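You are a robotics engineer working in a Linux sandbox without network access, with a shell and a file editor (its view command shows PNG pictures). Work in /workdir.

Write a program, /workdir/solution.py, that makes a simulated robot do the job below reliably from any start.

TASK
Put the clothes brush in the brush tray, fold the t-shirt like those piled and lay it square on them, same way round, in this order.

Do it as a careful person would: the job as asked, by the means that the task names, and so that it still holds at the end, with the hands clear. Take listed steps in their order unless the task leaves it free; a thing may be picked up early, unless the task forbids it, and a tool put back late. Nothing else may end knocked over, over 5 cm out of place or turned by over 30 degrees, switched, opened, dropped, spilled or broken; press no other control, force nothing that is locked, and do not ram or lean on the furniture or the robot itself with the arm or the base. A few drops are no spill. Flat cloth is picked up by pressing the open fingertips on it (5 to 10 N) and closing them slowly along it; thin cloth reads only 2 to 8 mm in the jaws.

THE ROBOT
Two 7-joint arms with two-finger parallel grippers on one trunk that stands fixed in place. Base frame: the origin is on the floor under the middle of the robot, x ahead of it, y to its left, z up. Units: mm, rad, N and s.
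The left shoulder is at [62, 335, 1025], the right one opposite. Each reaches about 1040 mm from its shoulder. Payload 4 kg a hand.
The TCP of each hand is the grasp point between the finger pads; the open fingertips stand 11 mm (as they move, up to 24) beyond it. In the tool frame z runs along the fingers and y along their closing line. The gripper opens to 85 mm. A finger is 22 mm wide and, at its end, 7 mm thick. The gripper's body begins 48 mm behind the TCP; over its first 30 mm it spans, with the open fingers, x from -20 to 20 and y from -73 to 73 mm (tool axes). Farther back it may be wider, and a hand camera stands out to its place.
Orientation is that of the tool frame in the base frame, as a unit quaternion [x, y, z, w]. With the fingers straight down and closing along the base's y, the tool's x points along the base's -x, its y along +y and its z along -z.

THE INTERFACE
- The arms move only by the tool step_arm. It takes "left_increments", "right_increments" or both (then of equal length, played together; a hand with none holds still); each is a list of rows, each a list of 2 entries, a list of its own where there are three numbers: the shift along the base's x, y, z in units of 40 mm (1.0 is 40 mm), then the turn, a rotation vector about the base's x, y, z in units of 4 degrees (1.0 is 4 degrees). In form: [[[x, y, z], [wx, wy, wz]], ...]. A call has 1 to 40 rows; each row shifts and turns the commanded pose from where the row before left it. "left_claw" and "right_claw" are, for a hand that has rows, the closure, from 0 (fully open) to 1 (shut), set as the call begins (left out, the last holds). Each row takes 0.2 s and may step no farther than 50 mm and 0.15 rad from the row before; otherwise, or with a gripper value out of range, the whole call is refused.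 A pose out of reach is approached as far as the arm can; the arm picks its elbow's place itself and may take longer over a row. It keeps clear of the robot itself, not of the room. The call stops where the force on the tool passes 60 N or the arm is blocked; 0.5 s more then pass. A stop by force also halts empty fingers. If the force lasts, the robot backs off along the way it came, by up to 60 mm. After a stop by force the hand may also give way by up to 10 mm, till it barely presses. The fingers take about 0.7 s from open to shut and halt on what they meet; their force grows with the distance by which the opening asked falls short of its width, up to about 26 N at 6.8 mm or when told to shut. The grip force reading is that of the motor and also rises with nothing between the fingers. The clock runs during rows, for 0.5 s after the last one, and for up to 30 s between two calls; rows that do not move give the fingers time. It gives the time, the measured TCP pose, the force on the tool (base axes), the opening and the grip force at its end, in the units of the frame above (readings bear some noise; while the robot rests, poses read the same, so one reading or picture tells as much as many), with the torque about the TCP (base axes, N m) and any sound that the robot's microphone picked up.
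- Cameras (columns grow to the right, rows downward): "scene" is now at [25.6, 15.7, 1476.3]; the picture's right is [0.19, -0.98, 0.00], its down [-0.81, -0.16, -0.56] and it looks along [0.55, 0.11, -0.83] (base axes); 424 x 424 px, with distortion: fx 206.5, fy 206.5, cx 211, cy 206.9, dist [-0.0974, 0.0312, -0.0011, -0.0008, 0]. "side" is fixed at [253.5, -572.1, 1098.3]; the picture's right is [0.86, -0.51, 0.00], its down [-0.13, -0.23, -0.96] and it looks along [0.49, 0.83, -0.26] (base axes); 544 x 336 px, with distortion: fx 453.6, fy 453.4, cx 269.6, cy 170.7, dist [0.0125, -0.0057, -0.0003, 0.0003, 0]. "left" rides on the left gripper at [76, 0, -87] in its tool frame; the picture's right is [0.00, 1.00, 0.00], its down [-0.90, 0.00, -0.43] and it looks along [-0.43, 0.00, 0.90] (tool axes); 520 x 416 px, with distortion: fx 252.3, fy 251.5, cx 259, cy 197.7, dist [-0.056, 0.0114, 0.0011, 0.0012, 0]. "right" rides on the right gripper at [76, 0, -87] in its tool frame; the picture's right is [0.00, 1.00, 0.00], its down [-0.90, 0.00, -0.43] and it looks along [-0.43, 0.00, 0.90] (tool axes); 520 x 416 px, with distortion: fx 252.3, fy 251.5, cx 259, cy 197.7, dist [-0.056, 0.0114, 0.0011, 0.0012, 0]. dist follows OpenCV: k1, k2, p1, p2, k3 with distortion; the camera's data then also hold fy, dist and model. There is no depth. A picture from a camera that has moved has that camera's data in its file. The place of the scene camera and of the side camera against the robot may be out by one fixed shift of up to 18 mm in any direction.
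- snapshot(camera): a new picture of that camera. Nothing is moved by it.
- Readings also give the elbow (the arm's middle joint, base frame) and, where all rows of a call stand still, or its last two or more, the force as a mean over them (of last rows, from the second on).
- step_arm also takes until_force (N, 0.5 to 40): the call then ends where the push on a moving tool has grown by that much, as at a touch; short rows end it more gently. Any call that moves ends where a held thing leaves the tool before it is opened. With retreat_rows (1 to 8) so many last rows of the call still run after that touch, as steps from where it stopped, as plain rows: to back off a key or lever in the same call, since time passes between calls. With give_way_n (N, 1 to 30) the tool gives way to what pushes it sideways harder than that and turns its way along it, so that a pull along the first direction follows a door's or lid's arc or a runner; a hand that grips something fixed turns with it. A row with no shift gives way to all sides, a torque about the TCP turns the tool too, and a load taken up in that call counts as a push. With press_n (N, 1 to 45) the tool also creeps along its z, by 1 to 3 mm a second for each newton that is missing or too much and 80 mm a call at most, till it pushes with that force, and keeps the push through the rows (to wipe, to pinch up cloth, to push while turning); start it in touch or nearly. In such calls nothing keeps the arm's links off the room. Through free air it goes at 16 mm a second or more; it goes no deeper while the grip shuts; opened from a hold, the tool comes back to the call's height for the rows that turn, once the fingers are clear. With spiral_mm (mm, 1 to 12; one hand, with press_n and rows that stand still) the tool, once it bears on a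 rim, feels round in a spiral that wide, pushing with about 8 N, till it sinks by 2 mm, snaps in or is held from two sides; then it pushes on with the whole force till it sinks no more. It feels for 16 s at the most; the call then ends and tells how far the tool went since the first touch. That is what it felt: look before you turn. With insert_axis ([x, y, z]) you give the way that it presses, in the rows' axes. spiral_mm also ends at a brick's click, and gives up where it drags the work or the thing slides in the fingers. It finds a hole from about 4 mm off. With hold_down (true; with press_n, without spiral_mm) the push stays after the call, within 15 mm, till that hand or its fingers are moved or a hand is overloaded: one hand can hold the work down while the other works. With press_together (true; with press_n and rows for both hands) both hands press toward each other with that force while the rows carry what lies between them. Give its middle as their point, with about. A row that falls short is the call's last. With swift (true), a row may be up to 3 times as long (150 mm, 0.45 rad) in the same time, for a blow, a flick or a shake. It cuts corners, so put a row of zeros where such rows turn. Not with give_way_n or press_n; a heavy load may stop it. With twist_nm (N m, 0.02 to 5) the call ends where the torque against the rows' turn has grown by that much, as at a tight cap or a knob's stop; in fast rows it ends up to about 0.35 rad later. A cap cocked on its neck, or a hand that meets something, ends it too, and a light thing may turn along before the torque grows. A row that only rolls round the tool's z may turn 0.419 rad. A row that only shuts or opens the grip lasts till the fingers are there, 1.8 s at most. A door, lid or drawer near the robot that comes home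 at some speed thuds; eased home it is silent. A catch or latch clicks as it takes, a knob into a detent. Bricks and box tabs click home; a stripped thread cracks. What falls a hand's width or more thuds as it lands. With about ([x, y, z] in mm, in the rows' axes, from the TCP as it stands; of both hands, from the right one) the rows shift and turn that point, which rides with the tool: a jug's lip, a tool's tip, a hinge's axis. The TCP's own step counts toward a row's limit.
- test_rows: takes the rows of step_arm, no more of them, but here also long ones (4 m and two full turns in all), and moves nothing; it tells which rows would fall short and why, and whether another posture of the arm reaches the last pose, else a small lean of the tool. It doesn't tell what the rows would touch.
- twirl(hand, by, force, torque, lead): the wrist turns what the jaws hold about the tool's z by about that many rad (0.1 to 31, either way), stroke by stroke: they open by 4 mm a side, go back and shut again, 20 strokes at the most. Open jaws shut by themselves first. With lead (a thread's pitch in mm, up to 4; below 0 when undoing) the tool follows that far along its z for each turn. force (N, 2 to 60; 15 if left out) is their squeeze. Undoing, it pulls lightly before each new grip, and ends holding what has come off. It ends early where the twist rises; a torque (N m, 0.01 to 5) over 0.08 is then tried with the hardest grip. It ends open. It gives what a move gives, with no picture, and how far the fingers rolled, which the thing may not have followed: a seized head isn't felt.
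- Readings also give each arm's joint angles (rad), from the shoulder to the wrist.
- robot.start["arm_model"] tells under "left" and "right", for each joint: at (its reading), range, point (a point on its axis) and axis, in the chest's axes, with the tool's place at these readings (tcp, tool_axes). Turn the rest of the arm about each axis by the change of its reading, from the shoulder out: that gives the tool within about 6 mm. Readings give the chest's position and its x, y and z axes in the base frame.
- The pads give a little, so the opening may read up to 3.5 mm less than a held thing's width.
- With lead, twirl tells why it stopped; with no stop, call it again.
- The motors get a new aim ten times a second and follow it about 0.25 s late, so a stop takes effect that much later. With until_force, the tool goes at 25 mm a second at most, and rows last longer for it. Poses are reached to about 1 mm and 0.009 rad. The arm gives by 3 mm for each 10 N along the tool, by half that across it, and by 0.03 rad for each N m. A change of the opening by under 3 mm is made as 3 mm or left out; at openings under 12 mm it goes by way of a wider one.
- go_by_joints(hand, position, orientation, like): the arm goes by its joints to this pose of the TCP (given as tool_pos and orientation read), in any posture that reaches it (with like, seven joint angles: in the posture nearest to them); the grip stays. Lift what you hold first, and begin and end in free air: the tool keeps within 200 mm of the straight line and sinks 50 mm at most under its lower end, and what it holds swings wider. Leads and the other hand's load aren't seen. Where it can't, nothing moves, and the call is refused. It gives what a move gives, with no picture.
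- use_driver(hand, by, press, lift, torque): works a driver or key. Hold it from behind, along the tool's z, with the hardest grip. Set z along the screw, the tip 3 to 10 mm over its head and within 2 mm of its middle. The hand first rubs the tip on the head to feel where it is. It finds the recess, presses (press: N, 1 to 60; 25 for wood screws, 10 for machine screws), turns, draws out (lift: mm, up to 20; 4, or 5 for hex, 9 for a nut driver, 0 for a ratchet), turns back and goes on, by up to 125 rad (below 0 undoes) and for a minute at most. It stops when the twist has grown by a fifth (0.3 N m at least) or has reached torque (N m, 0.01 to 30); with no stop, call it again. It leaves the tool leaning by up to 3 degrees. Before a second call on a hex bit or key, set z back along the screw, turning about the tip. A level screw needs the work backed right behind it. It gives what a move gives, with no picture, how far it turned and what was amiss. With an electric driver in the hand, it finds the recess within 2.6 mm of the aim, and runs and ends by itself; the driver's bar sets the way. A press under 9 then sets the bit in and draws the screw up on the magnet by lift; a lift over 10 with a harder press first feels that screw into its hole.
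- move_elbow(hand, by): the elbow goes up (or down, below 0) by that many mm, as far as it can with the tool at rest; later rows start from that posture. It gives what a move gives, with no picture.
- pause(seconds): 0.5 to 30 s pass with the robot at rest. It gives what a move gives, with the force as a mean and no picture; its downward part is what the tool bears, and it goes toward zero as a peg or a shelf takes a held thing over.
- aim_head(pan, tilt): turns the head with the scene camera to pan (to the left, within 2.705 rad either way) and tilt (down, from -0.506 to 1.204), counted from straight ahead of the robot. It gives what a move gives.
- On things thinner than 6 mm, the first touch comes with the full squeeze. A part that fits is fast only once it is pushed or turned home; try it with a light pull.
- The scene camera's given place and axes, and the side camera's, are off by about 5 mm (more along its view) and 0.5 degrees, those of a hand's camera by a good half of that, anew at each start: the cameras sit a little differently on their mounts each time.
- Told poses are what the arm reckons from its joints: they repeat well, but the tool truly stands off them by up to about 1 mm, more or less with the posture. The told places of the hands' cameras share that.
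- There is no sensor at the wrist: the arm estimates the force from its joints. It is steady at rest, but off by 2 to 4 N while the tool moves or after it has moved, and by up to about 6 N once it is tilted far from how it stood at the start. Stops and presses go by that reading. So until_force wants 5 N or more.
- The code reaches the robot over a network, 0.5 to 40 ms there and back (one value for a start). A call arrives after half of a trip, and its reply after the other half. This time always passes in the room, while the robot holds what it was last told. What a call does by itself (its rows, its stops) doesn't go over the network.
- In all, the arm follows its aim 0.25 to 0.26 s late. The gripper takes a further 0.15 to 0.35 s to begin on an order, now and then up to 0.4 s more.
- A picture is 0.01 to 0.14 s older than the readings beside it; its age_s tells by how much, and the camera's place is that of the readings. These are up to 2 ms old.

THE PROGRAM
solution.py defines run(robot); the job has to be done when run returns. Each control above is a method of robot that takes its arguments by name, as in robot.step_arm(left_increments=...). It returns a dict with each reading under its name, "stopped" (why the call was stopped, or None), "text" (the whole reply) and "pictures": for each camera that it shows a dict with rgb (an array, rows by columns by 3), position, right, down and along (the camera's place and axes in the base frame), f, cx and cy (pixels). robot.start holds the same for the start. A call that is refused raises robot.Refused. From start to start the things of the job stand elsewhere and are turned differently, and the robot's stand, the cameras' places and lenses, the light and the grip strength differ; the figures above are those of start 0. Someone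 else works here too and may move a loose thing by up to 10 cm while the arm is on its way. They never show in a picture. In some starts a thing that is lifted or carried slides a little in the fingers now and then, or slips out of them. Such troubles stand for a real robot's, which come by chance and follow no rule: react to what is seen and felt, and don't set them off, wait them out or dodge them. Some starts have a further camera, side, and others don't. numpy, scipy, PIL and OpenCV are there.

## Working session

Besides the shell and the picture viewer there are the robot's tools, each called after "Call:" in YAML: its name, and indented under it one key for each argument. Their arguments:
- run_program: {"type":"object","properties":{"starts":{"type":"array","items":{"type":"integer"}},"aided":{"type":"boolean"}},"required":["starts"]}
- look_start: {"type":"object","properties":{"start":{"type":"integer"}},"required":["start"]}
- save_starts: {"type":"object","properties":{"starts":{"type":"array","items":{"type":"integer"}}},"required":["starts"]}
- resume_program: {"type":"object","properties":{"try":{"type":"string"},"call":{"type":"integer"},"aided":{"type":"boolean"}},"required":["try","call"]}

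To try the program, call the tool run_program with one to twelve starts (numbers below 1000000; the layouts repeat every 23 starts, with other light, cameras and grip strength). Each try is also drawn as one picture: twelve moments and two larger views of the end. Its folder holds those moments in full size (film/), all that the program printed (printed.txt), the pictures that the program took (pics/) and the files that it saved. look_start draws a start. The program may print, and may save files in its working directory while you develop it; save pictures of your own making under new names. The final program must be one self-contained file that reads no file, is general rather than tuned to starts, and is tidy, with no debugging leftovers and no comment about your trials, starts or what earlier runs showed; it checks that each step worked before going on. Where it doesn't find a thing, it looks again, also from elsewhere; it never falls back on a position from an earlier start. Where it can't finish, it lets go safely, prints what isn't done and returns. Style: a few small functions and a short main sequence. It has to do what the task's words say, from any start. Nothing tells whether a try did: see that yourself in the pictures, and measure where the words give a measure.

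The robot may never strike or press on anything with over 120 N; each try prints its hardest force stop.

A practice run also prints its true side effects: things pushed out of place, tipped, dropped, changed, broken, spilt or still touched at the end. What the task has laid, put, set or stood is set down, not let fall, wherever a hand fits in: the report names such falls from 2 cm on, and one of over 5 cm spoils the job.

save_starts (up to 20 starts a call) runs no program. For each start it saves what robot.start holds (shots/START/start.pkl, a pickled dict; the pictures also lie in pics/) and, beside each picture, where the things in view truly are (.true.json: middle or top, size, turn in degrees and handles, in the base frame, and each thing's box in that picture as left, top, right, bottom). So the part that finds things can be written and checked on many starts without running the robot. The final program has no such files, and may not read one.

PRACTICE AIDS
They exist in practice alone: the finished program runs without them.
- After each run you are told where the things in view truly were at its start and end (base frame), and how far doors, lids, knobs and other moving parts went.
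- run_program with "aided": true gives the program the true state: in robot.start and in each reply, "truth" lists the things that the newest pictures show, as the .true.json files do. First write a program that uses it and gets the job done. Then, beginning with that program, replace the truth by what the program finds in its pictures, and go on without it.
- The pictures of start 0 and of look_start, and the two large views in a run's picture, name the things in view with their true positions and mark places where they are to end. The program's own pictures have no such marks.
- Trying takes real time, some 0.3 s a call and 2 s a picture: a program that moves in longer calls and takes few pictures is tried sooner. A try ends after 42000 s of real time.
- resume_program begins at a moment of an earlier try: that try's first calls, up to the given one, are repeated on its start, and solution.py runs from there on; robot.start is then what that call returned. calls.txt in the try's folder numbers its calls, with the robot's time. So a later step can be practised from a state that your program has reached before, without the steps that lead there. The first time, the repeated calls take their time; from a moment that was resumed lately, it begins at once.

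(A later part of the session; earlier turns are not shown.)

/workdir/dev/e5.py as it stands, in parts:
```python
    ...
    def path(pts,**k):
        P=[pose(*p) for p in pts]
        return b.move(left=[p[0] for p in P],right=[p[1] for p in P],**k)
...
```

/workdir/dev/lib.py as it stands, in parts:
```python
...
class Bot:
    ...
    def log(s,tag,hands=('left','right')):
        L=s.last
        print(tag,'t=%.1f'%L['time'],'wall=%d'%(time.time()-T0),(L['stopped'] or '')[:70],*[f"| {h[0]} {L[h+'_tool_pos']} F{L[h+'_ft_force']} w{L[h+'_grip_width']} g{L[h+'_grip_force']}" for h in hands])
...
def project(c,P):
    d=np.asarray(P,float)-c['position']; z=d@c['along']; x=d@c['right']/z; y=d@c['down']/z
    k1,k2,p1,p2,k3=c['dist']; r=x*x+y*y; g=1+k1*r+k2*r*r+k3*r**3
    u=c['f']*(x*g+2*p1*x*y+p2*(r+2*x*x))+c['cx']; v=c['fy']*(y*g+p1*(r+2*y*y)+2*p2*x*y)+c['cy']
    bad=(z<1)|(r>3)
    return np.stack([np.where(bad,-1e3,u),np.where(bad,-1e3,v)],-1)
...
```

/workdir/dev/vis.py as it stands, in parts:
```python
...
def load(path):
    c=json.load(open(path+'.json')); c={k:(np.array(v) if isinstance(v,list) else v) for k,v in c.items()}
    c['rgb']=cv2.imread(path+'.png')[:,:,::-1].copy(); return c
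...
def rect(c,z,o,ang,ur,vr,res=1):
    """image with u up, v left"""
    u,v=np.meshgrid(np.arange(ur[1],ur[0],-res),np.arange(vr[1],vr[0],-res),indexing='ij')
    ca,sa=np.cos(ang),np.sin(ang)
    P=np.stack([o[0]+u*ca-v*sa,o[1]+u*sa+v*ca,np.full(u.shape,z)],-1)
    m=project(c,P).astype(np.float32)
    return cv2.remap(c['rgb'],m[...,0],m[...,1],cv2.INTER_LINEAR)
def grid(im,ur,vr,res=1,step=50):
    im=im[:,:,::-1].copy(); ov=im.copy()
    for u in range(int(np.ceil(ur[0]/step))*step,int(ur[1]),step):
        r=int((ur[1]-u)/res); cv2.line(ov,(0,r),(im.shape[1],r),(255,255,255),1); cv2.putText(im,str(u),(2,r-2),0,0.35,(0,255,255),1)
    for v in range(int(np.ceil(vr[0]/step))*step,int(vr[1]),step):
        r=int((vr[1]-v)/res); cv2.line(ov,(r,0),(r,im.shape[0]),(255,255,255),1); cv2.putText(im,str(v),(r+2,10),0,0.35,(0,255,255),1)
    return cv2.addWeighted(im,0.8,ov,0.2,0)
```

```bash
cd /workdir; ls; ls runs; cat dev/lib.py; cat dev/e5.py; cat dev/vis.py dev/mont.py
```

```text
dev
pics
runs
shots
solution.py
start0
003_start0
004_start0
004_start1
005_start0
005_start1
006_start0
006_start1
006_start2
006_start3
007_start0
007_start1
007_start2
007_start3
007_start4
007_start5
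008_start0
008_start1
008_start2
008_start3
008_start4
008_start5
008_start6
008_start7
import numpy as np, cv2, time, json, pickle
from scipy.spatial.transform import Rotation as Rot, Slerp

T0=time.time()
def print(*a):
    with open('log.txt','a') as f: f.write(' '.join(str(x) for x in a)+'\n')
def unit(v):
    v=np.asarray(v,float); return v/np.linalg.norm(v)

def frame(z, y):
    z=unit(z); y=np.asarray(y,float); y=unit(y-z*(y@z))
    return Rot.from_matrix(np.column_stack([np.cross(y,z),y,z]))

def down(yaw=0, lean=0, roll=0):
    """deg; lean>0: fingers point outward along heading yaw"""
    return Rot.from_euler('z',yaw,degrees=True)*Rot.from_euler('y',-lean,degrees=True)*Rot.from_euler('z',roll,degrees=True)*Rot.from_quat([0,1,0,0])

class Bot:
    def __init__(s, robot):
        s.r=robot; s.last=robot.start; s.n=0
        s.cmd={h:(s.pos(h), s.rot(h)) for h in ('left','right')}
    def pos(s,h): return np.array(s.last[h+'_tool_pos'],float)
    def rot(s,h): return Rot.from_quat(s.last[h+'_orientation'])
    def sync(s,h): s.cmd[h]=(s.pos(h),s.rot(h))
    def log(s,tag,hands=('left','right')):
        L=s.last
        print(tag,'t=%.1f'%L['time'],'wall=%d'%(time.time()-T0),(L['stopped'] or '')[:70],*[f"| {h[0]} {L[h+'_tool_pos']} F{L[h+'_ft_force']} w{L[h+'_grip_width']} g{L[h+'_grip_force']}" for h in hands])
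    def play(s, paths, claw=None, tag='', **kw):
        n=len(next(iter(paths.values())))
        for a in range(0,n,40):
            args=dict(kw)
            for h,P in paths.items():
                p,R=s.cmd[h]; rows=[]
                for q,Q in P[a:a+40]:
                    rows.append([((q-p)/40).tolist(),((Q*R.inv()).as_rotvec()/np.radians(4)).tolist()]); p,R=q,Q
                args[h+'_increments']=rows; s.cmd[h]=(p,R)
                if claw is not None:
                    c=claw[h] if isinstance(claw,dict) else claw
                    if c is not None: args[h+'_claw']=c
            s.last=s.r.step_arm(**args)
            s.log(tag,list(paths))
            for h in paths:
                if not kw and np.linalg.norm(s.pos(h)-s.cmd[h][0])>12:
                    print(s.last['text']); raise RuntimeError('short '+h+' '+tag)
                if s.last['stopped'] or 'press_n' in kw or np.linalg.norm(s.pos(h)-s.cmd[h][0])>8:
                    s.sync(h)
            if s.last['stopped']: break
        return s.last
    def move(s, step=40, turn=0.13, claw=None, tag='move', hold=0, kw={}, **goals):
        """goals: hand -> (p,R) or list of them"""
        goals={h:(g if isinstance(g,list) else [g]) for h,g in goals.items()}
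        paths={h:[] for h in goals}; cur=dict(s.cmd)
        for k in range(len(next(iter(goals.values())))):
            G={h:(np.asarray(g[k][0],float) if g[k][0] is not None else cur[h][0], g[k][1] if g[k][1] is not None else cur[h][1]) for h,g in goals.items()}
            n=max(1,*[int(np.ceil(max(np.linalg.norm(G[h][0]-cur[h][0])/step,(G[h][1]*cur[h][1].inv()).magnitude()/turn))) for h in G])
            for h in G:
                rv=(G[h][1]*cur[h][1].inv()).as_rotvec()
                paths[h]+=[(cur[h][0]+(G[h][0]-cur[h][0])*i/n, Rot.from_rotvec(rv*i/n)*cur[h][1]) for i in range(1,n+1)]
                cur[h]=G[h]
        for h in paths: paths[h]+=[paths[h][-1]]*hold
        return s.play(paths,claw,tag,**kw)
    def still(s,hands,n=1,claw=None,tag='still',**kw):
        return s.play({h:[s.cmd[h]]*n for h in hands},claw,tag,**kw)
    def snap(s,*cams):
        out=[]
        for c in cams:
            r=s.r.snapshot(camera=c); out.append(r['pictures'][c])
        for t in r.get('truth',[]):
            if 'corners' in t: print('   truth',*[(k,np.round(t[k]).astype(int).tolist()) for k in ('own_corners','neck','top_z')])
        return out
    def truth(s,name):
        return [t for t in s.r.start['truth'] if t['name']==name]

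class Frame:
    def __init__(s,o,yaw):
        s.o=np.array([o[0],o[1],740.]); s.yaw=yaw; s.R=Rot.from_euler('z',yaw,degrees=True)
    def p(s,u,v,h): return s.o+s.R.apply([u,v,h])
    def tip(s,u,v,h,lean=0,side=0,roll=180,ext=24):
        """pose with the fingertips at (u,v,h); side>0: fingers point toward +v"""
        R=s.R*Rot.from_euler('x',side,degrees=True)*down(0,lean,roll)
        return s.p(u,v,h)-R.apply([0,0,ext]),R
    def local(s,P): return s.R.inv().apply(np.asarray(P,float)-s.o)
def shirt_frame(b):
    t=b.truth('orange camp t-shirt')[0]; c=np.array(t['own_corners']); o=(c[0]+c[1])/2; d=np.array(t['neck'])-o
    return Frame(o,np.degrees(np.arctan2(d[1],d[0])))

def roll_round(b,claw=None):
    paths={}
    for h,k in (('left',-1),('right',1)):
        sg=k*np.sign(b.last[h+'_joint angles'][6])
        p,R=b.cmd[h]; paths[h]=[(p,R*Rot.from_rotvec([0,0,sg*np.pi*i/8])) for i in range(1,9)]
    b.play(paths,claw=claw,tag='roll')

def project(c,P):
    d=np.asarray(P,float)-c['position']; z=d@c['along']; x=d@c['right']/z; y=d@c['down']/z
    k1,k2,p1,p2,k3=c['dist']; r=x*x+y*y; g=1+k1*r+k2*r*r+k3*r**3
    u=c['f']*(x*g+2*p1*x*y+p2*(r+2*x*x))+c['cx']; v=c['fy']*(y*g+p1*(r+2*y*y)+2*p2*x*y)+c['cy']
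    bad=(z<1)|(r>3)
    return np.stack([np.where(bad,-1e3,u),np.where(bad,-1e3,v)],-1)
def topview(c,F,h,ur,vr):
    u,v=np.meshgrid(np.arange(*ur),np.arange(*vr),indexing='ij')
    P=F.o+F.R.apply(np.stack([u,v,np.full(u.shape,h)],-1).reshape(-1,3))
    m=project(c,P).astype(np.float32).reshape(*u.shape,2)
    return cv2.remap(c['rgb'],m[...,0],m[...,1],cv2.INTER_LINEAR)
def measure_strip(c,S):
    im=topview(c,S,6,(-80,530),(-170,170)).astype(float)
    m=((im[...,1]<0.66*im[...,0])&(im[...,0]>40)).astype(np.uint8)
    cs=cv2.findContours(m,cv2.RETR_EXTERNAL,cv2.CHAIN_APPROX_NONE)[0]; k=max(cs,key=cv2.contourArea)
    m=cv2.drawContours(np.zeros_like(m),[k],-1,1,-1)
    rows=np.flatnonzero(m.sum(1)>5); hem=np.flatnonzero(m.sum(1)>80)[0]; top=rows[-1]
    E={u:(np.flatnonzero(m[hem+u])[-1]-170,np.flatnonzero(m[hem+u])[0]-170) for u in (20,80,150,220,280,340,390)}
    print('strip hem',hem-80,'len',top-hem,'edges',{u:(int(a),int(b),int(a-b)) for u,(a,b) in E.items()})
    us=np.array(list(E)); mid=np.array([sum(e)/2 for e in E.values()]); k=np.polyfit(us[:5],mid[:5],1)
    return Frame(S.p(hem-80,k[1],0),S.yaw+np.degrees(k[0]))
SH={'left':np.array([62,335,1025.]),'right':np.array([62,-335,1025.])}
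def stretch(h,pose): return np.linalg.norm(pose[0]-pose[1].apply([0,0,309.5])-SH[h])
def things(b,cam='right'): return b.r.snapshot(camera=cam)['truth']
def brush(b):
    TT=b.r.start['truth']
    for n in range(3):
        t=[t for t in TT if t['name']=='clothes brush'][0]; B=Frame(t['centre'],t['yaw'])
        b.move(right=[B.tip(0,0,150,15)],claw=1-62/85,step=48); TT=things(b)
        t=[t for t in TT if t['name']=='clothes brush'][0]; B=Frame(t['centre'],t['yaw'])
        t=[t for t in TT+b.r.start['truth'] if 'top' in t and 'tray' in t['name']][0]; T=Frame(t['top'],t['yaw'])
        b.move(right=[B.tip(0,0,60,15),B.tip(0,0,11,15)],step=40)
        b.still(['right'],1,claw=1)
        b.move(right=[B.tip(0,0,50,15),T.tip(0,0,50,15),T.tip(0,0,25,15)],step=35,kw=dict(swift=False))
        if b.last['right_grip_width']>30: break
    b.move(right=[T.tip(0,0,10,15)],step=5,kw=dict(until_force=5))
    b.still(['right'],1,claw=1-50/85)
    b.move(right=[T.tip(0,0,200,15)],step=40)
def pile_frame(b,F):
    b.move(left=F.tip(120,330,280,15),step=48)
    t=max([t for t in things(b,'left') if t['name'].startswith('folded')],key=lambda t:t['centre'][2]); return Frame(t['centre'],t['yaw']+90)
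def strip_frame(F,rot=62,uc=165,vc=0):
    c=F.p(uc,vc,0); return Frame(Frame(c,F.yaw+rot).p(-223,0,0),F.yaw+rot)
def blend(A,B,k):
    return Frame(A.o+(B.o-A.o)*k,A.yaw+(B.yaw-A.yaw)*k)
def sides(b,F,S,C,lay,W=42,LL=44,LR=20,UL=388,UR=35):
    def pose(G,v,h,st=3,sd=0,dv=0,dh=0):
        return G.tip(UL+st,v+dv,h+dh+3,LL,sd),G.tip(UR,v,h,LR,sd)
    def path(pts,**k):
        P=[pose(*p) for p in pts]
        return b.move(left=[p[0] for p in P],right=[p[1] for p in P],**k)
    path([(F,-C,150,0),(F,-C,40,0)],step=48,claw=1-W/85)
    path([(F,-C,5,0)],step=20)
    b.still(['left','right'],2,claw=1,press_n=7,tag='shut')
    path([(F,-C,60,0)],step=30); b.sync('left'); b.sync('right')
    path([(blend(F,S,k),-C+40*k,60+295*k,3,-24*k) for k in np.arange(1,9)/8],step=48)
    path([(S,-45,335,3,-22)]+[(S,v,h,3,sd,dv,dh) for v,h,sd,dv,dh in lay],step=28)
    b.snap('left','right')
    b.still(['left','right'],1,claw=0.7)
    v=lay[-1][0]
    path([(S,v-27,20,3,-5),(S,v-42,120,3,-20)],step=30)
    R=down(65,80,180)
    b.move(left=S.tip(223,0,260,25),right=(np.array([560,-90,960.]),R),step=48,claw=0)
LAYS=[[(93,191,0,-16,16),(-72,12,0,0,0)],
      [(90,200,0,-16,16),(78,135,0,-10,0),(-72,12,0,0,0)],
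      [(85,205,0,-16,16),(75,135,10,-10,0),(10,62,0,0,0),(-80,12,0,0,0)],
      [(93,191,0,-16,16),(15,70,0,0,0),(-80,12,0,0,0)]]
def run(robot):
    b=Bot(robot); F=shirt_frame(b); S=strip_frame(F)
    k={206.5:0,182.0:1,190.5:2,223.4:3,227.8:4,195.1:5,205.0:6,207.4:7}[robot.start['pictures']['scene']['f']]
    mode,H=[('side',110),('side',140),('collar',110),('collar',140),('hang',230),('side',90),('collar',125),('side',125)][k]; print('variant',k,mode,H,k%4)
    roll_round(b); P=pile_frame(b,F); print('pile',P.o,P.yaw); brush(b); sides(b,F,S,97,LAYS[k%4])
    print('S',S.o,S.yaw)
    S=measure_strip(b.snap('left')[0],S)
    G=Frame(S.p(218,0,0),S.yaw-90)
    b.move(left=[G.tip(0,0,100),G.tip(0,0,30)],step=48)
    b.move(left=G.tip(0,0,8,ext=11),step=15)
    for c in (0.25,0.5): b.still(['left'],1,claw=c,press_n=7)
    b.still(['left'],2,claw=1,press_n=7,tag='shut2')
    b.snap('left','right')
    b.move(left=G.tip(0,0,50),step=25); b.sync('left')
    b.move(left=G.tip(0,0,H),step=25)
    b.snap('right')
    Q=Frame(P.o,P.yaw-90)
    def at(p,yaw,h):
        for sd in range(0,70,5):
            T=Frame(p,yaw-90).tip(0,0,h,0,sd)
            if stretch('left',T)<705: break
        return T
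    if mode=='side':
        E=P.p(135+180-H,0,0); M=P.p(135+180-H,-170,0); p=G.o.copy(); yaw=S.yaw; pts=[]
        while True:
            d=M-p; goal=np.degrees(np.arctan2(d[1],d[0]))-90
            if yaw<=goal: break
            yaw-=6; p=p+7*np.array([-np.sin(np.radians(yaw)),np.cos(np.radians(yaw)),0]); pts.append(at(p,yaw,H))
        b.move(left=pts,step=25); b.snap('right')
        pts=[at(p+(M-p)*t,yaw+(P.yaw-yaw)*0.5*t,H) for t in np.arange(1,9)/8]+[at(M+(E-M)*t,P.yaw+(yaw-P.yaw)*0.5*(1-t),H) for t in np.arange(1,5)/4]
        b.move(left=pts,step=28)
    elif mode=='collar':
        d=80; A=P.p(130+(180-H),0,0); M=P.p(130+(180-H)+30,-170,0)
        pts=[at(G.o+(M-G.o)*t,S.yaw+(np.degrees(np.arctan2(*(M-G.o)[1::-1]))-S.yaw)*min(1,2*t),H) for t in np.arange(1,9)/8]
        b.move(left=pts,step=28); b.snap('right')
        y0=np.degrees(np.arctan2(*(M-G.o)[1::-1])); y1=P.yaw+70
        B=Frame(A,y1).p(d,0,0)
        pts=[at(M+(B-M)*t,y0+(y1-y0)*t,H) for t in np.arange(1,5)/4]+[at(Frame(A,y).p(d,0,0),y,H) for y in np.linspace(y1,P.yaw,8)[1:]]
        b.move(left=pts,step=25,kw=dict(swift=False))
    else:
        E=P.p(260,0,0)
        b.move(left=[at(G.o+(E-G.o)*t,S.yaw+(P.yaw-S.yaw)*t,H) for t in np.arange(1,9)/8],step=30); b.snap('right'); H=100
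    b.snap('right','left')
    b.move(left=[at(P.p(u,0,0),P.yaw,H+10) for u in (150,100)],step=22)
    b.snap('right')
    b.move(left=[Q.tip(0,20,(H+70)/2,0,35),Q.tip(0,-72,60,0,50)],step=22)
    b.snap('right','left')
    p,R=b.cmd['left']; up=Q.R.apply([0,np.cos(np.radians(50)),np.sin(np.radians(50))])
    b.move(left=(p+up*20,R),step=6,claw=0.35,hold=2)
    b.move(left=[(p+up*25-R.apply([0,0,70]),R),P.tip(0,0,280,25)],step=35)
    b.still(['left'],1,claw=0)
    b.snap('right','left')
import numpy as np, cv2, json
def load(path):
    c=json.load(open(path+'.json')); c={k:(np.array(v) if isinstance(v,list) else v) for k,v in c.items()}
    c['rgb']=cv2.imread(path+'.png')[:,:,::-1].copy(); return c
def project(c,P):
    d=np.asarray(P,float)-c['position']; z=d@c['along']; x=d@c['right']/z; y=d@c['down']/z
    k1,k2,p1,p2,k3=c['dist']; r=x*x+y*y; g=1+k1*r+k2*r*r+k3*r**3
    u=c['f']*(x*g+2*p1*x*y+p2*(r+2*x*x))+c['cx']; v=c['fy']*(y*g+p1*(r+2*y*y)+2*p2*x*y)+c['cy']
    bad=(z<1)|(r>3)
    return np.stack([np.where(bad,-1e3,u),np.where(bad,-1e3,v)],-1)
def rect(c,z,o,ang,ur,vr,res=1):
    """image with u up, v left"""
    u,v=np.meshgrid(np.arange(ur[1],ur[0],-res),np.arange(vr[1],vr[0],-res),indexing='ij')
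    ca,sa=np.cos(ang),np.sin(ang)
    P=np.stack([o[0]+u*ca-v*sa,o[1]+u*sa+v*ca,np.full(u.shape,z)],-1)
    m=project(c,P).astype(np.float32)
    return cv2.remap(c['rgb'],m[...,0],m[...,1],cv2.INTER_LINEAR)
def grid(im,ur,vr,res=1,step=50):
    im=im[:,:,::-1].copy(); ov=im.copy()
    for u in range(int(np.ceil(ur[0]/step))*step,int(ur[1]),step):
        r=int((ur[1]-u)/res); cv2.line(ov,(0,r),(im.shape[1],r),(255,255,255),1); cv2.putText(im,str(u),(2,r-2),0,0.35,(0,255,255),1)
    for v in range(int(np.ceil(vr[0]/step))*step,int(vr[1]),step):
        r=int((vr[1]-v)/res); cv2.line(ov,(r,0),(r,im.shape[0]),(255,255,255),1); cv2.putText(im,str(v),(r+2,10),0,0.35,(0,255,255),1)
    return cv2.addWeighted(im,0.8,ov,0.2,0)
import sys, glob, cv2, numpy as np, os
# usage: mont.py run_dir out cols width pattern...   (env CROP=x0,y0,x1,y1 crops side pictures)
d,out,cols,w=sys.argv[1],sys.argv[2],int(sys.argv[3]),int(sys.argv[4])
fs=[]
for p in sys.argv[5:]:
    fs+=sorted(glob.glob(f'{d}/{p}.png'))
ims=[]
for f in fs:
    im=cv2.imread(f)
    if 'side' in f and os.environ.get('CROP'):
        x0,y0,x1,y1=map(int,os.environ['CROP'].split(',')); im=im[y0:y1,x0:x1]
    im=cv2.resize(im,(w,round(im.shape[0]*w/im.shape[1])),interpolation=cv2.INTER_AREA if w<im.shape[1] else cv2.INTER_CUBIC)
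    name=os.path.basename(f)[:-4]
    if '*' in d or '[' in d: name=f.split('/')[1][4:]+' '+name
    cv2.putText(im,name,(4,16),0,0.5,(0,255,255),1); ims.append(im)
rows=[]
for r in range(0,len(ims),cols):
    R=ims[r:r+cols]; h=max(i.shape[0] for i in R)
    row=np.zeros((h,w*cols,3),np.uint8)
    for k,i in enumerate(R): row[:i.shape[0],k*w:k*w+i.shape[1]]=i
    rows.append(row)
cv2.imwrite(out,np.vstack(rows)); print(len(ims))
```

```bash
cd /workdir; ls runs/008_start0 runs/008_start0/pics runs/008_start0/film; cat runs/008_start0/log.txt | head -80
```

```text
runs/008_start0:
calls.txt
film
film.png
log.txt
pics
printed.txt
solution.py

runs/008_start0/film:
00_0s.png
01_7s.png
02_12s.png
03_20s.png
04_26s.png
05_35s.png
06_48s.png
07_55s.png
08_63s.png
09_68s.png
10_76s.png
11_77s.png

runs/008_start0/pics:
000_left.json
000_left.png
000_right.json
000_right.png
000_scene.json
000_scene.png
000_side.json
000_side.png
003_left.json
003_left.png
006_right.json
006_right.png
023_left.json
023_left.png
024_right.json
024_right.png
029_left.json
029_left.png
037_left.json
037_left.png
038_right.json
038_right.png
041_right.json
041_right.png
044_right.json
044_right.png
046_right.json
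046_right.png
047_left.json
047_left.png
050_right.json
050_right.png
052_right.json
052_right.png
053_left.json
053_left.png
058_right.json
058_right.png
059_left.json
059_left.png
variant 0 side 110 0
roll t=3.3 wall=4  | l [486.9, 395.3, 1058.5] F[0.7, -1.0, 1.1] w85.2 g0.1 | r [453.4, -78.7, 1062.7] F[-0.4, -0.3, 0.4] w85.2 g0.1
move t=4.8 wall=5  | l [516.1, 588.7, 1043.1] F[1.1, -1.5, 1.6] w85.2 g0.0
pile [538. 631. 740.] 0.0
move t=6.7 wall=8  | r [685.5, 75.5, 913.2] F[-0.4, 0.0, -0.6] w62.4 g0.1
move t=8.2 wall=10  | r [686.3, 75.5, 774.3] F[-0.6, 0.0, -0.3] w62.4 g0.1
still t=10.0 wall=13  | r [685.9, 75.7, 774.3] F[-0.6, -0.1, -0.8] w40.0 g26.0
move t=12.2 wall=17  | r [711.5, -78.9, 788.0] F[-1.2, -0.6, -0.6] w40.0 g25.5
move t=13.6 wall=22 stopped in row 3 (right hand): the force on the tool changed by as muc | r [711.6, -78.2, 778.0] F[-1.3, -0.1, 1.0] w40.0 g25.6
still t=14.7 wall=23  | r [711.5, -78.2, 777.9] F[-1.6, -0.1, 0.7] w50.0 g0.1
move t=16.4 wall=25  | r [710.3, -80.2, 963.0] F[0.5, -0.6, 0.7] w50.0 g0.0
move t=19.8 wall=29  | l [862.1, 228.9, 800.2] F[3.4, -0.7, 0.5] w42.0 g0.0 | r [525.8, 151.8, 802.4] F[-0.5, 0.0, 0.6] w42.0 g0.1
move t=20.7 wall=36  | l [861.6, 228.9, 766.2] F[3.7, 0.6, 1.7] w42.0 g0.0 | r [525.8, 150.7, 767.8] F[0.3, 0.1, 0.9] w42.0 g0.0
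shut t=26.4 wall=187  | l [869.5, 228.8, 766.7] F[0.9, -1.8, 10.9] w4.4 g25.1 | r [529.3, 153.3, 768.1] F[0.9, 0.0, 7.5] w4.4 g3.5
move t=27.4 wall=215  | l [860.6, 231.3, 812.4] F[3.1, -0.4, 0.8] w4.4 g25.8 | r [523.7, 150.5, 815.9] F[0.4, 0.4, -0.2] w4.0 g2.7
move t=31.3 wall=324  | l [726.3, 409.6, 1113.7] F[1.8, -1.9, -0.3] w4.0 g26.1 | r [634.1, 75.3, 1115.9] F[-0.2, 0.2, 0.8] w4.0 g2.8
move t=35.3 wall=463  | l [748.4, 403.7, 772.3] F[1.4, -2.7, 1.1] w4.0 g26.2 | r [657.3, 68.3, 774.9] F[0.6, 0.6, 1.0] w4.0 g3.1
   truth ('own_corners', [[580, 80, 742], [624, 53, 741], [669, 394, 745], [710, 378, 741]]) ('neck', [691, 482, 742]) ('top_z', 765)
still t=36.5 wall=494  | l [748.2, 403.8, 772.0] F[1.6, -2.0, 0.2] w26.0 g0.0 | r [657.2, 68.4, 774.8] F[0.5, 0.1, 0.9] w26.0 g0.2
move t=38.1 wall=521  | l [782.5, 394.6, 878.9] F[1.9, -2.2, -1.8] w26.0 g0.1 | r [690.2, 59.7, 881.5] F[-0.3, -0.1, 1.0] w26.0 g0.0
move t=41.5 wall=526  | l [636.3, 266.4, 1020.7] F[1.6, -1.2, -0.6] w84.8 g0.1 | r [560.1, -89.8, 960.6] F[-0.8, 0.4, 0.2] w85.2 g0.0
S [580.59071955  61.94823732 740.        ] 74.85109306983787
   truth ('own_corners', [[580, 81, 742], [623, 54, 742], [669, 393, 745], [711, 377, 741]]) ('neck', [697, 480, 742]) ('top_z', 765)
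strip hem 1 len 452 edges {20: (86, -94, 180), 80: (90, -90, 180), 150: (95, -89, 184), 220: (99, -90, 189), 280: (98, -91, 189), 340: (97, -90, 187), 390: (94, -91, 185)}
move t=45.1 wall=533  | l [634.9, 273.8, 793.4] F[1.2, -0.4, 0.9] w84.8 g0.0
move t=46.2 wall=545  | l [635.4, 273.1, 759.1] F[0.8, -2.8, 2.5] w85.2 g0.3
still t=48.2 wall=606  | l [637.2, 274.3, 763.0] F[2.6, 0.5, 8.9] w63.6 g2.4
still t=49.5 wall=662  | l [637.9, 274.3, 767.1] F[2.7, -0.2, 10.7] w42.0 g2.7
shut2 t=55.3 wall=896  | l [636.6, 273.6, 769.4] F[1.1, -0.6, 7.2] w8.0 g7.5
   truth ('own_corners', [[584, 119, 742], [621, 86, 742], [663, 358, 744], [707, 344, 741]]) ('neck', [689, 446, 742]) ('top_z', 783)
move t=56.2 wall=925  | l [633.0, 273.9, 809.9] F[1.3, -1.0, -0.5] w7.6 g6.6
move t=57.3 wall=949  | l [634.7, 273.1, 873.9] F[0.5, -0.9, 1.0] w7.6 g6.7
   truth ('own_corners', [[582, 183, 742], [632, 137, 742], [647, 321, 745], [692, 307, 741]]) ('neck', [685, 405, 742]) ('top_z', 876)
move t=62.6 wall=1067  | l [631.0, 401.6, 874.0] F[-0.4, -0.5, 1.3] w6.8 g3.8
   truth ('own_corners', [[546, 431, 742], [507, 355, 742], [653, 383, 745], [631, 341, 741]]) ('neck', [732, 334, 742]) ('top_z', 877)
move t=66.3 wall=1171  | l [737.0, 630.8, 873.2] F[2.0, -2.3, -0.1] w6.4 g3.5
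   truth ('own_corners', [[689, 555, 741], [665, 503, 744], [776, 596, 745], [756, 553, 741]]) ('neck', [857, 558, 742]) ('top_z', 875)
move t=68.0 wall=1222  | l [637.6, 631.5, 883.8] F[1.9, -0.5, -0.2] w6.4 g3.3
   truth ('own_corners', [[698, 565, 744], [665, 502, 742], [709, 636, 746], [719, 589, 741]]) ('neck', [780, 611, 742]) ('top_z', 886)
move t=70.8 wall=1319  | l [447.3, 631.4, 815.8] F[2.1, -0.6, -0.2] w6.4 g3.2
   truth ('own_corners', [[615, 592, 790], [641, 552, 774], [601, 666, 795], [632, 621, 793]]) ('neck', [652, 618, 797]) ('top_z', 833)
move t=72.5 wall=1370  | l [460.6, 631.5, 831.3] F[2.0, -0.9, -0.6] w55.5 g0.0
move t=76.3 wall=1404  | l [528.4, 630.7, 1041.9] F[0.9, -2.0, 1.2] w55.2 g0.2
still t=77.4 wall=1407  | l [528.2, 631.0, 1042.0] F[0.6, -1.6, 1.2] w85.2 g0.0
   truth ('own_corners', [[615, 592, 790], [640, 553, 772], [602, 667, 794], [633, 621, 793]]) ('neck', [653, 618, 796]) ('top_z', 833)
```

```bash
cd /workdir; cat > dev/fin.py <<'E'
import sys,glob,re,numpy as np,cv2
sys.path.insert(0,'dev'); from vis import *
out=sys.argv[1]; ims=[]
for d in sys.argv[2:]:
    L=open(d+'/log.txt').read(); m=re.search(r'pile \[\s*([-\d.]+)\s+([-\d.]+)\s+[-\d.]+\s*\] ([-\d.e]+)',L); x,y,a=map(float,m.groups())
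    f=sorted(glob.glob(d+'/pics/*_left.png'))[-1]; c=load(f[:-4])
    im=grid(rect(c,792,(x,y),np.radians(a),(-180,180),(-160,160),0.8),(-180,180),(-160,160),0.8)
    cv2.rectangle(im,(int((160-94.5)/.8),int((180-114.5)/.8)),(int((160+94.5)/.8),int((180+114.5)/.8)),(0,255,0),1)
    cv2.putText(im,d[5:],(150,25),0,0.5,(255,255,255),1)
    ims.append(im)
while len(ims)%4: ims.append(ims[0]*0)
cv2.imwrite(out,np.vstack([np.hstack(ims[i:i+4]) for i in range(0,len(ims),4)]))
E
python3 dev/fin.py pics/f8.png runs/008_start*; for i in 0 1 2 3 4 5 7; do ls runs/008_start$i/pics/*_right.png | tail -1; done
```

```text
runs/008_start0/pics/058_right.png
runs/008_start1/pics/059_right.png
runs/008_start2/pics/059_right.png
runs/008_start3/pics/059_right.png
runs/008_start4/pics/057_right.png
runs/008_start5/pics/058_right.png
runs/008_start7/pics/060_right.png
```

View /workdir/pics/f8.png

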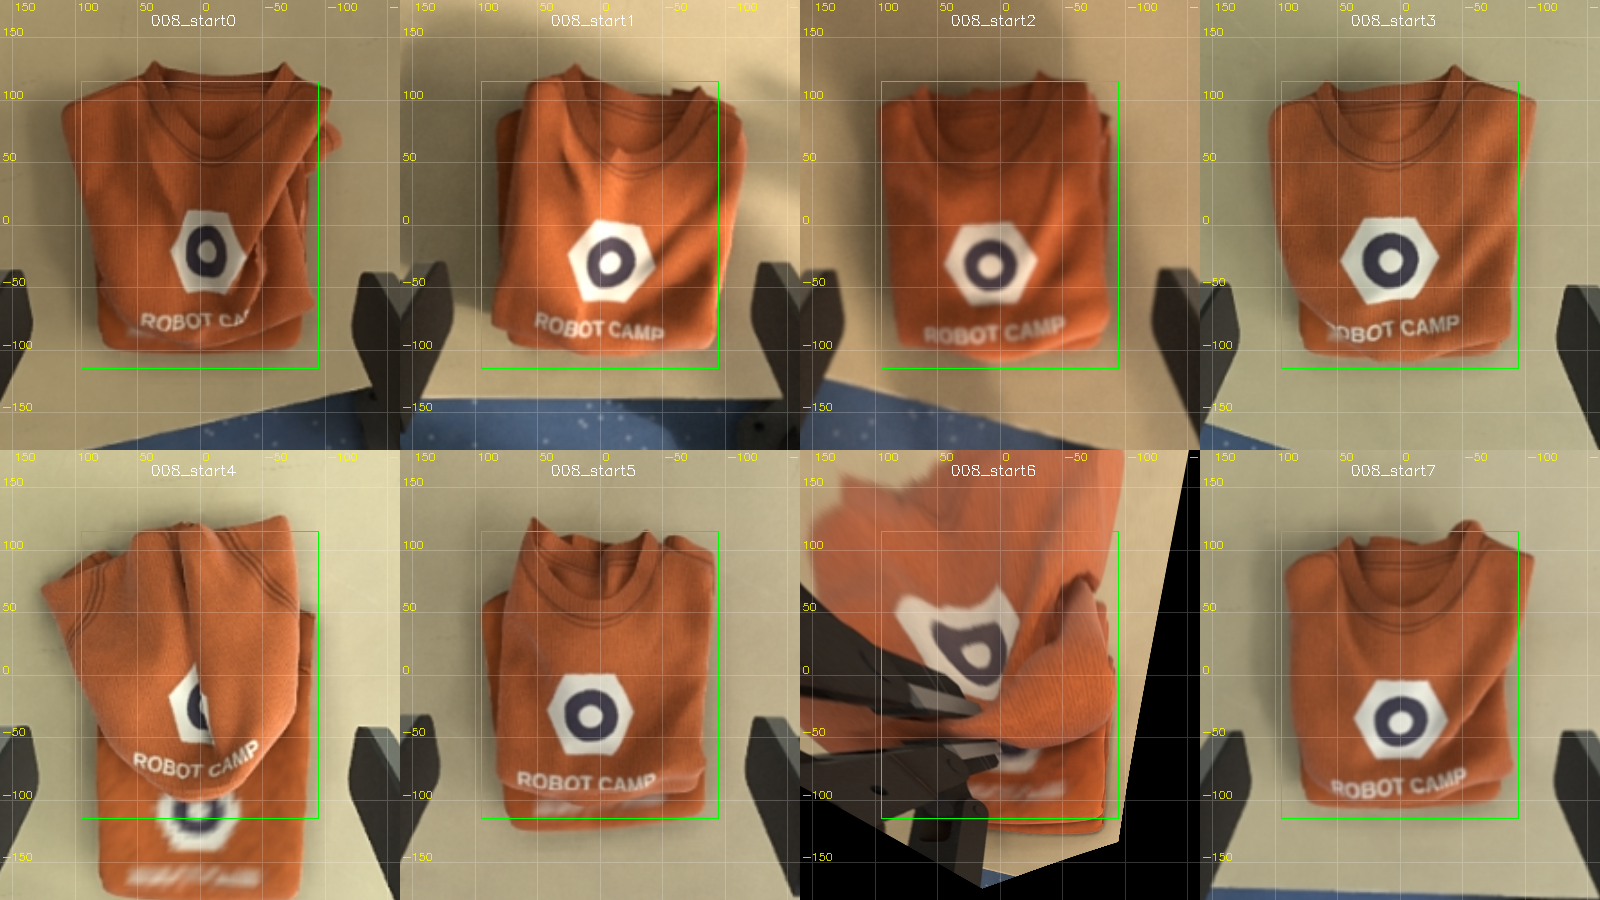

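```bash
cd /workdir; cat > dev/fin2.py <<'E'
import sys,glob,re,numpy as np,cv2
sys.path.insert(0,'dev'); from vis import *
out=sys.argv[1]; ims=[]
for d in sys.argv[2:]:
    L=open(d+'/log.txt').read(); m=re.search(r'pile \[\s*([-\d.]+)\s+([-\d.]+)\s+[-\d.]+\s*\] ([-\d.e]+)',L); x,y,a=map(float,m.groups())
    f=sorted(glob.glob(d+'/pics/*_right.png'))[-1]; c=load(f[:-4])
    u,v=project(c,[x,y,780]).astype(int)
    im=c['rgb'][max(0,v-45):v+35,u-65:u+65,::-1]; im=cv2.resize(im,(400,246),interpolation=cv2.INTER_CUBIC)
    cv2.putText(im,d[5:],(150,25),0,0.5,(255,255,255),1)
    ims.append(im)
while len(ims)%4: ims.append(ims[0]*0)
cv2.imwrite(out,np.vstack([np.hstack(ims[i:i+4]) for i in range(0,len(ims),4)]))
E
python3 dev/fin2.py pics/f8b.png runs/008_start*; for i in 0 1 2 3 4 5 7; do tail -1 runs/008_start$i/log.txt; done; cat runs/008_start3/printed.txt
```

```text
   truth ('own_corners', [[615, 592, 790], [640, 553, 772], [602, 667, 794], [633, 621, 793]]) ('neck', [653, 618, 796]) ('top_z', 833)
   truth ('own_corners', [[720, 610, 801], [724, 551, 791], [641, 627, 802], [626, 541, 796]]) ('neck', [716, 593, 795]) ('top_z', 821)
   truth ('own_corners', [[743, 624, 791], [748, 603, 785], [657, 687, 794], [693, 597, 810]]) ('neck', [741, 682, 793]) ('top_z', 824)
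   truth ('own_corners', [[745, 623, 795], [779, 611, 789], [705, 652, 806], [719, 609, 801]]) ('neck', [742, 658, 804]) ('top_z', 825)
   truth ('own_corners', [[745, 611, 742], [747, 561, 742], [750, 587, 753], [709, 697, 741]]) ('neck', [733, 566, 773]) ('top_z', 822)
   truth ('own_corners', [[762, 532, 789], [776, 500, 787], [672, 557, 803], [698, 473, 796]]) ('neck', [747, 558, 795]) ('top_z', 825)
   truth ('own_corners', [[779, 554, 804], [800, 543, 794], [707, 623, 800], [721, 535, 811]]) ('neck', [782, 581, 805]) ('top_z', 828)
```

View /workdir/pics/f8b.png

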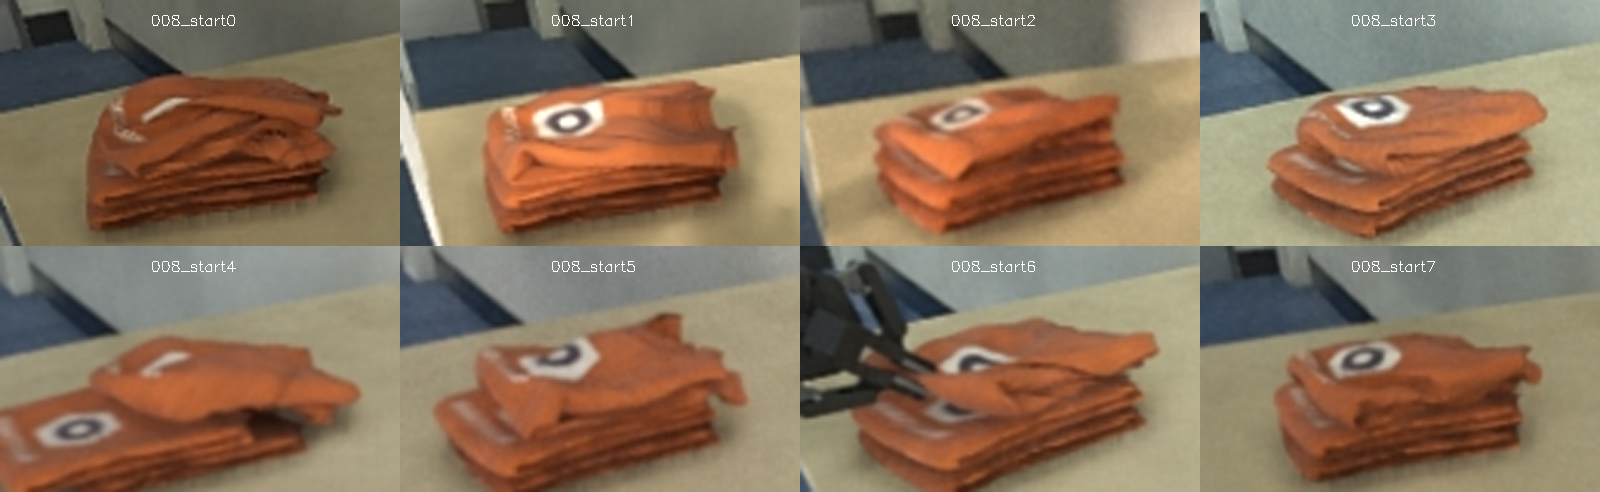

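View /workdir/runs/008_start3/film.png

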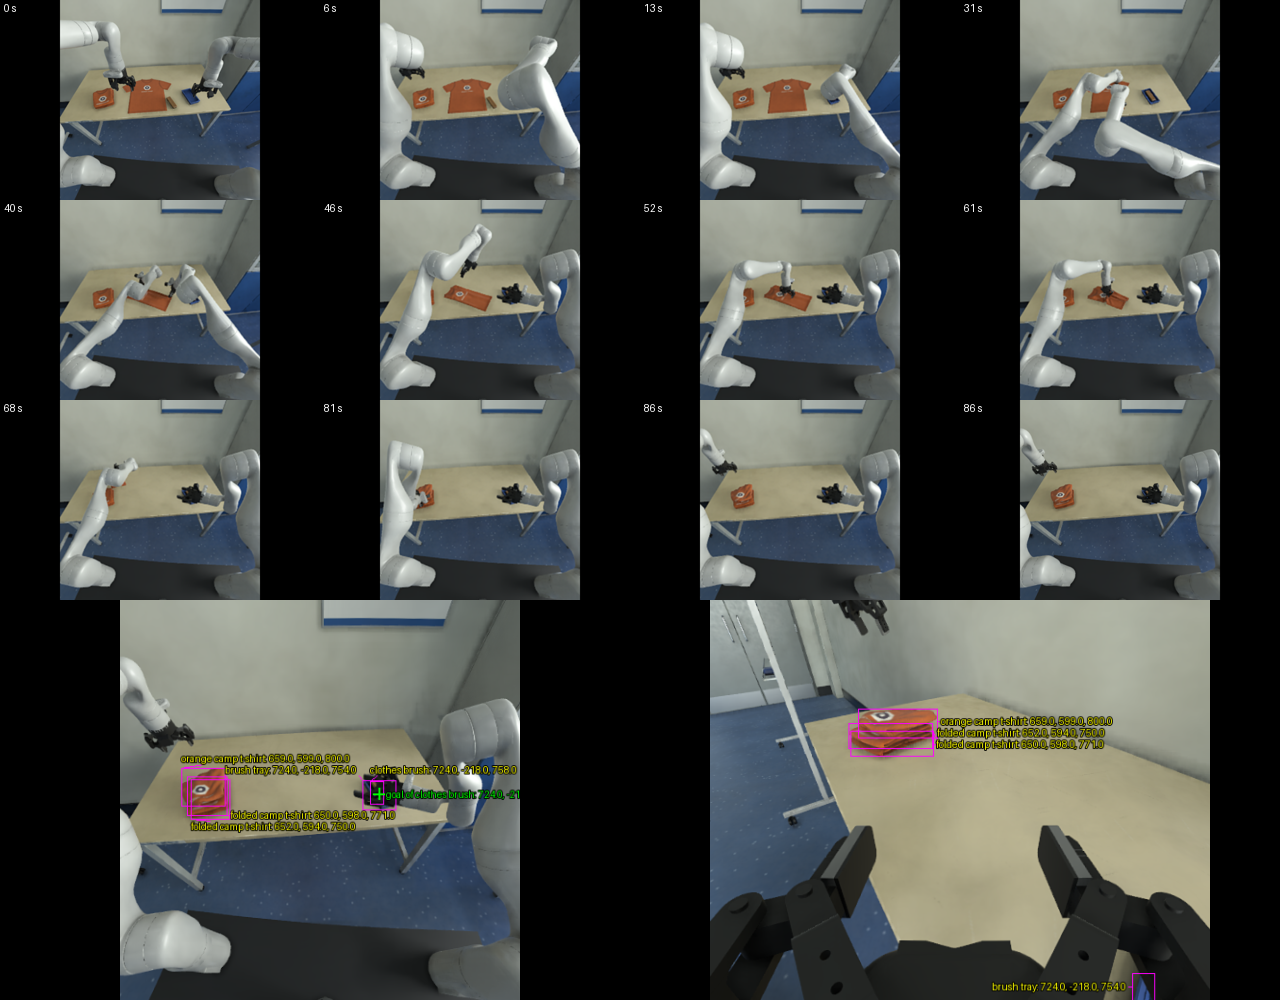

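```bash
cd /workdir; ls runs/008_start3/pics/*.png | xargs -n1 basename | tr '\n' ' '; cat > dev/seq.py <<'E'
import sys,glob,re,numpy as np,cv2,os
sys.path.insert(0,'dev'); from vis import *
# crops round the orange things
out=sys.argv[1]; cols=int(sys.argv[2]); ims=[]
for f in sys.argv[3:]:
    im=cv2.imread(f); a=im.astype(float); m=((a[...,1]<0.62*a[...,2])&(a[...,2]>50)).astype(np.uint8)
    m=cv2.morphologyEx(m,cv2.MORPH_OPEN,np.ones((3,3))); ys,xs=np.nonzero(m)
    if len(xs)<20: xs=np.array([0,im.shape[1]]); ys=np.array([0,im.shape[0]])
    cx,cy=(xs.min()+xs.max())/2,(ys.min()+ys.max())/2; w=max(np.ptp(xs),np.ptp(ys)*4/3)+30; k=400/w
    im=cv2.warpAffine(im,np.array([[k,0,200-k*cx],[0,k,150-k*cy]]),(400,300),flags=cv2.INTER_CUBIC)
    cv2.putText(im,f.split('/')[1]+' '+os.path.basename(f)[:-4],(4,14),0,0.45,(0,255,255),1); ims.append(im)
while len(ims)%cols: ims.append(ims[0]*0)
cv2.imwrite(out,np.vstack([np.hstack(ims[i:i+cols]) for i in range(0,len(ims),cols)]))
E
python3 dev/seq.py pics/s3.png 4 $(ls runs/008_start3/pics/0[2-5]*_{right,left}.png | sort)
```

```text
000_left.png 000_right.png 000_scene.png 000_side.png 004_left.png 006_right.png 023_left.png 024_right.png 029_left.png 037_left.png 038_right.png 041_right.png 044_right.png 046_right.png 047_left.png 050_right.png 052_right.png 053_left.png 059_right.png 060_left.png 
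```

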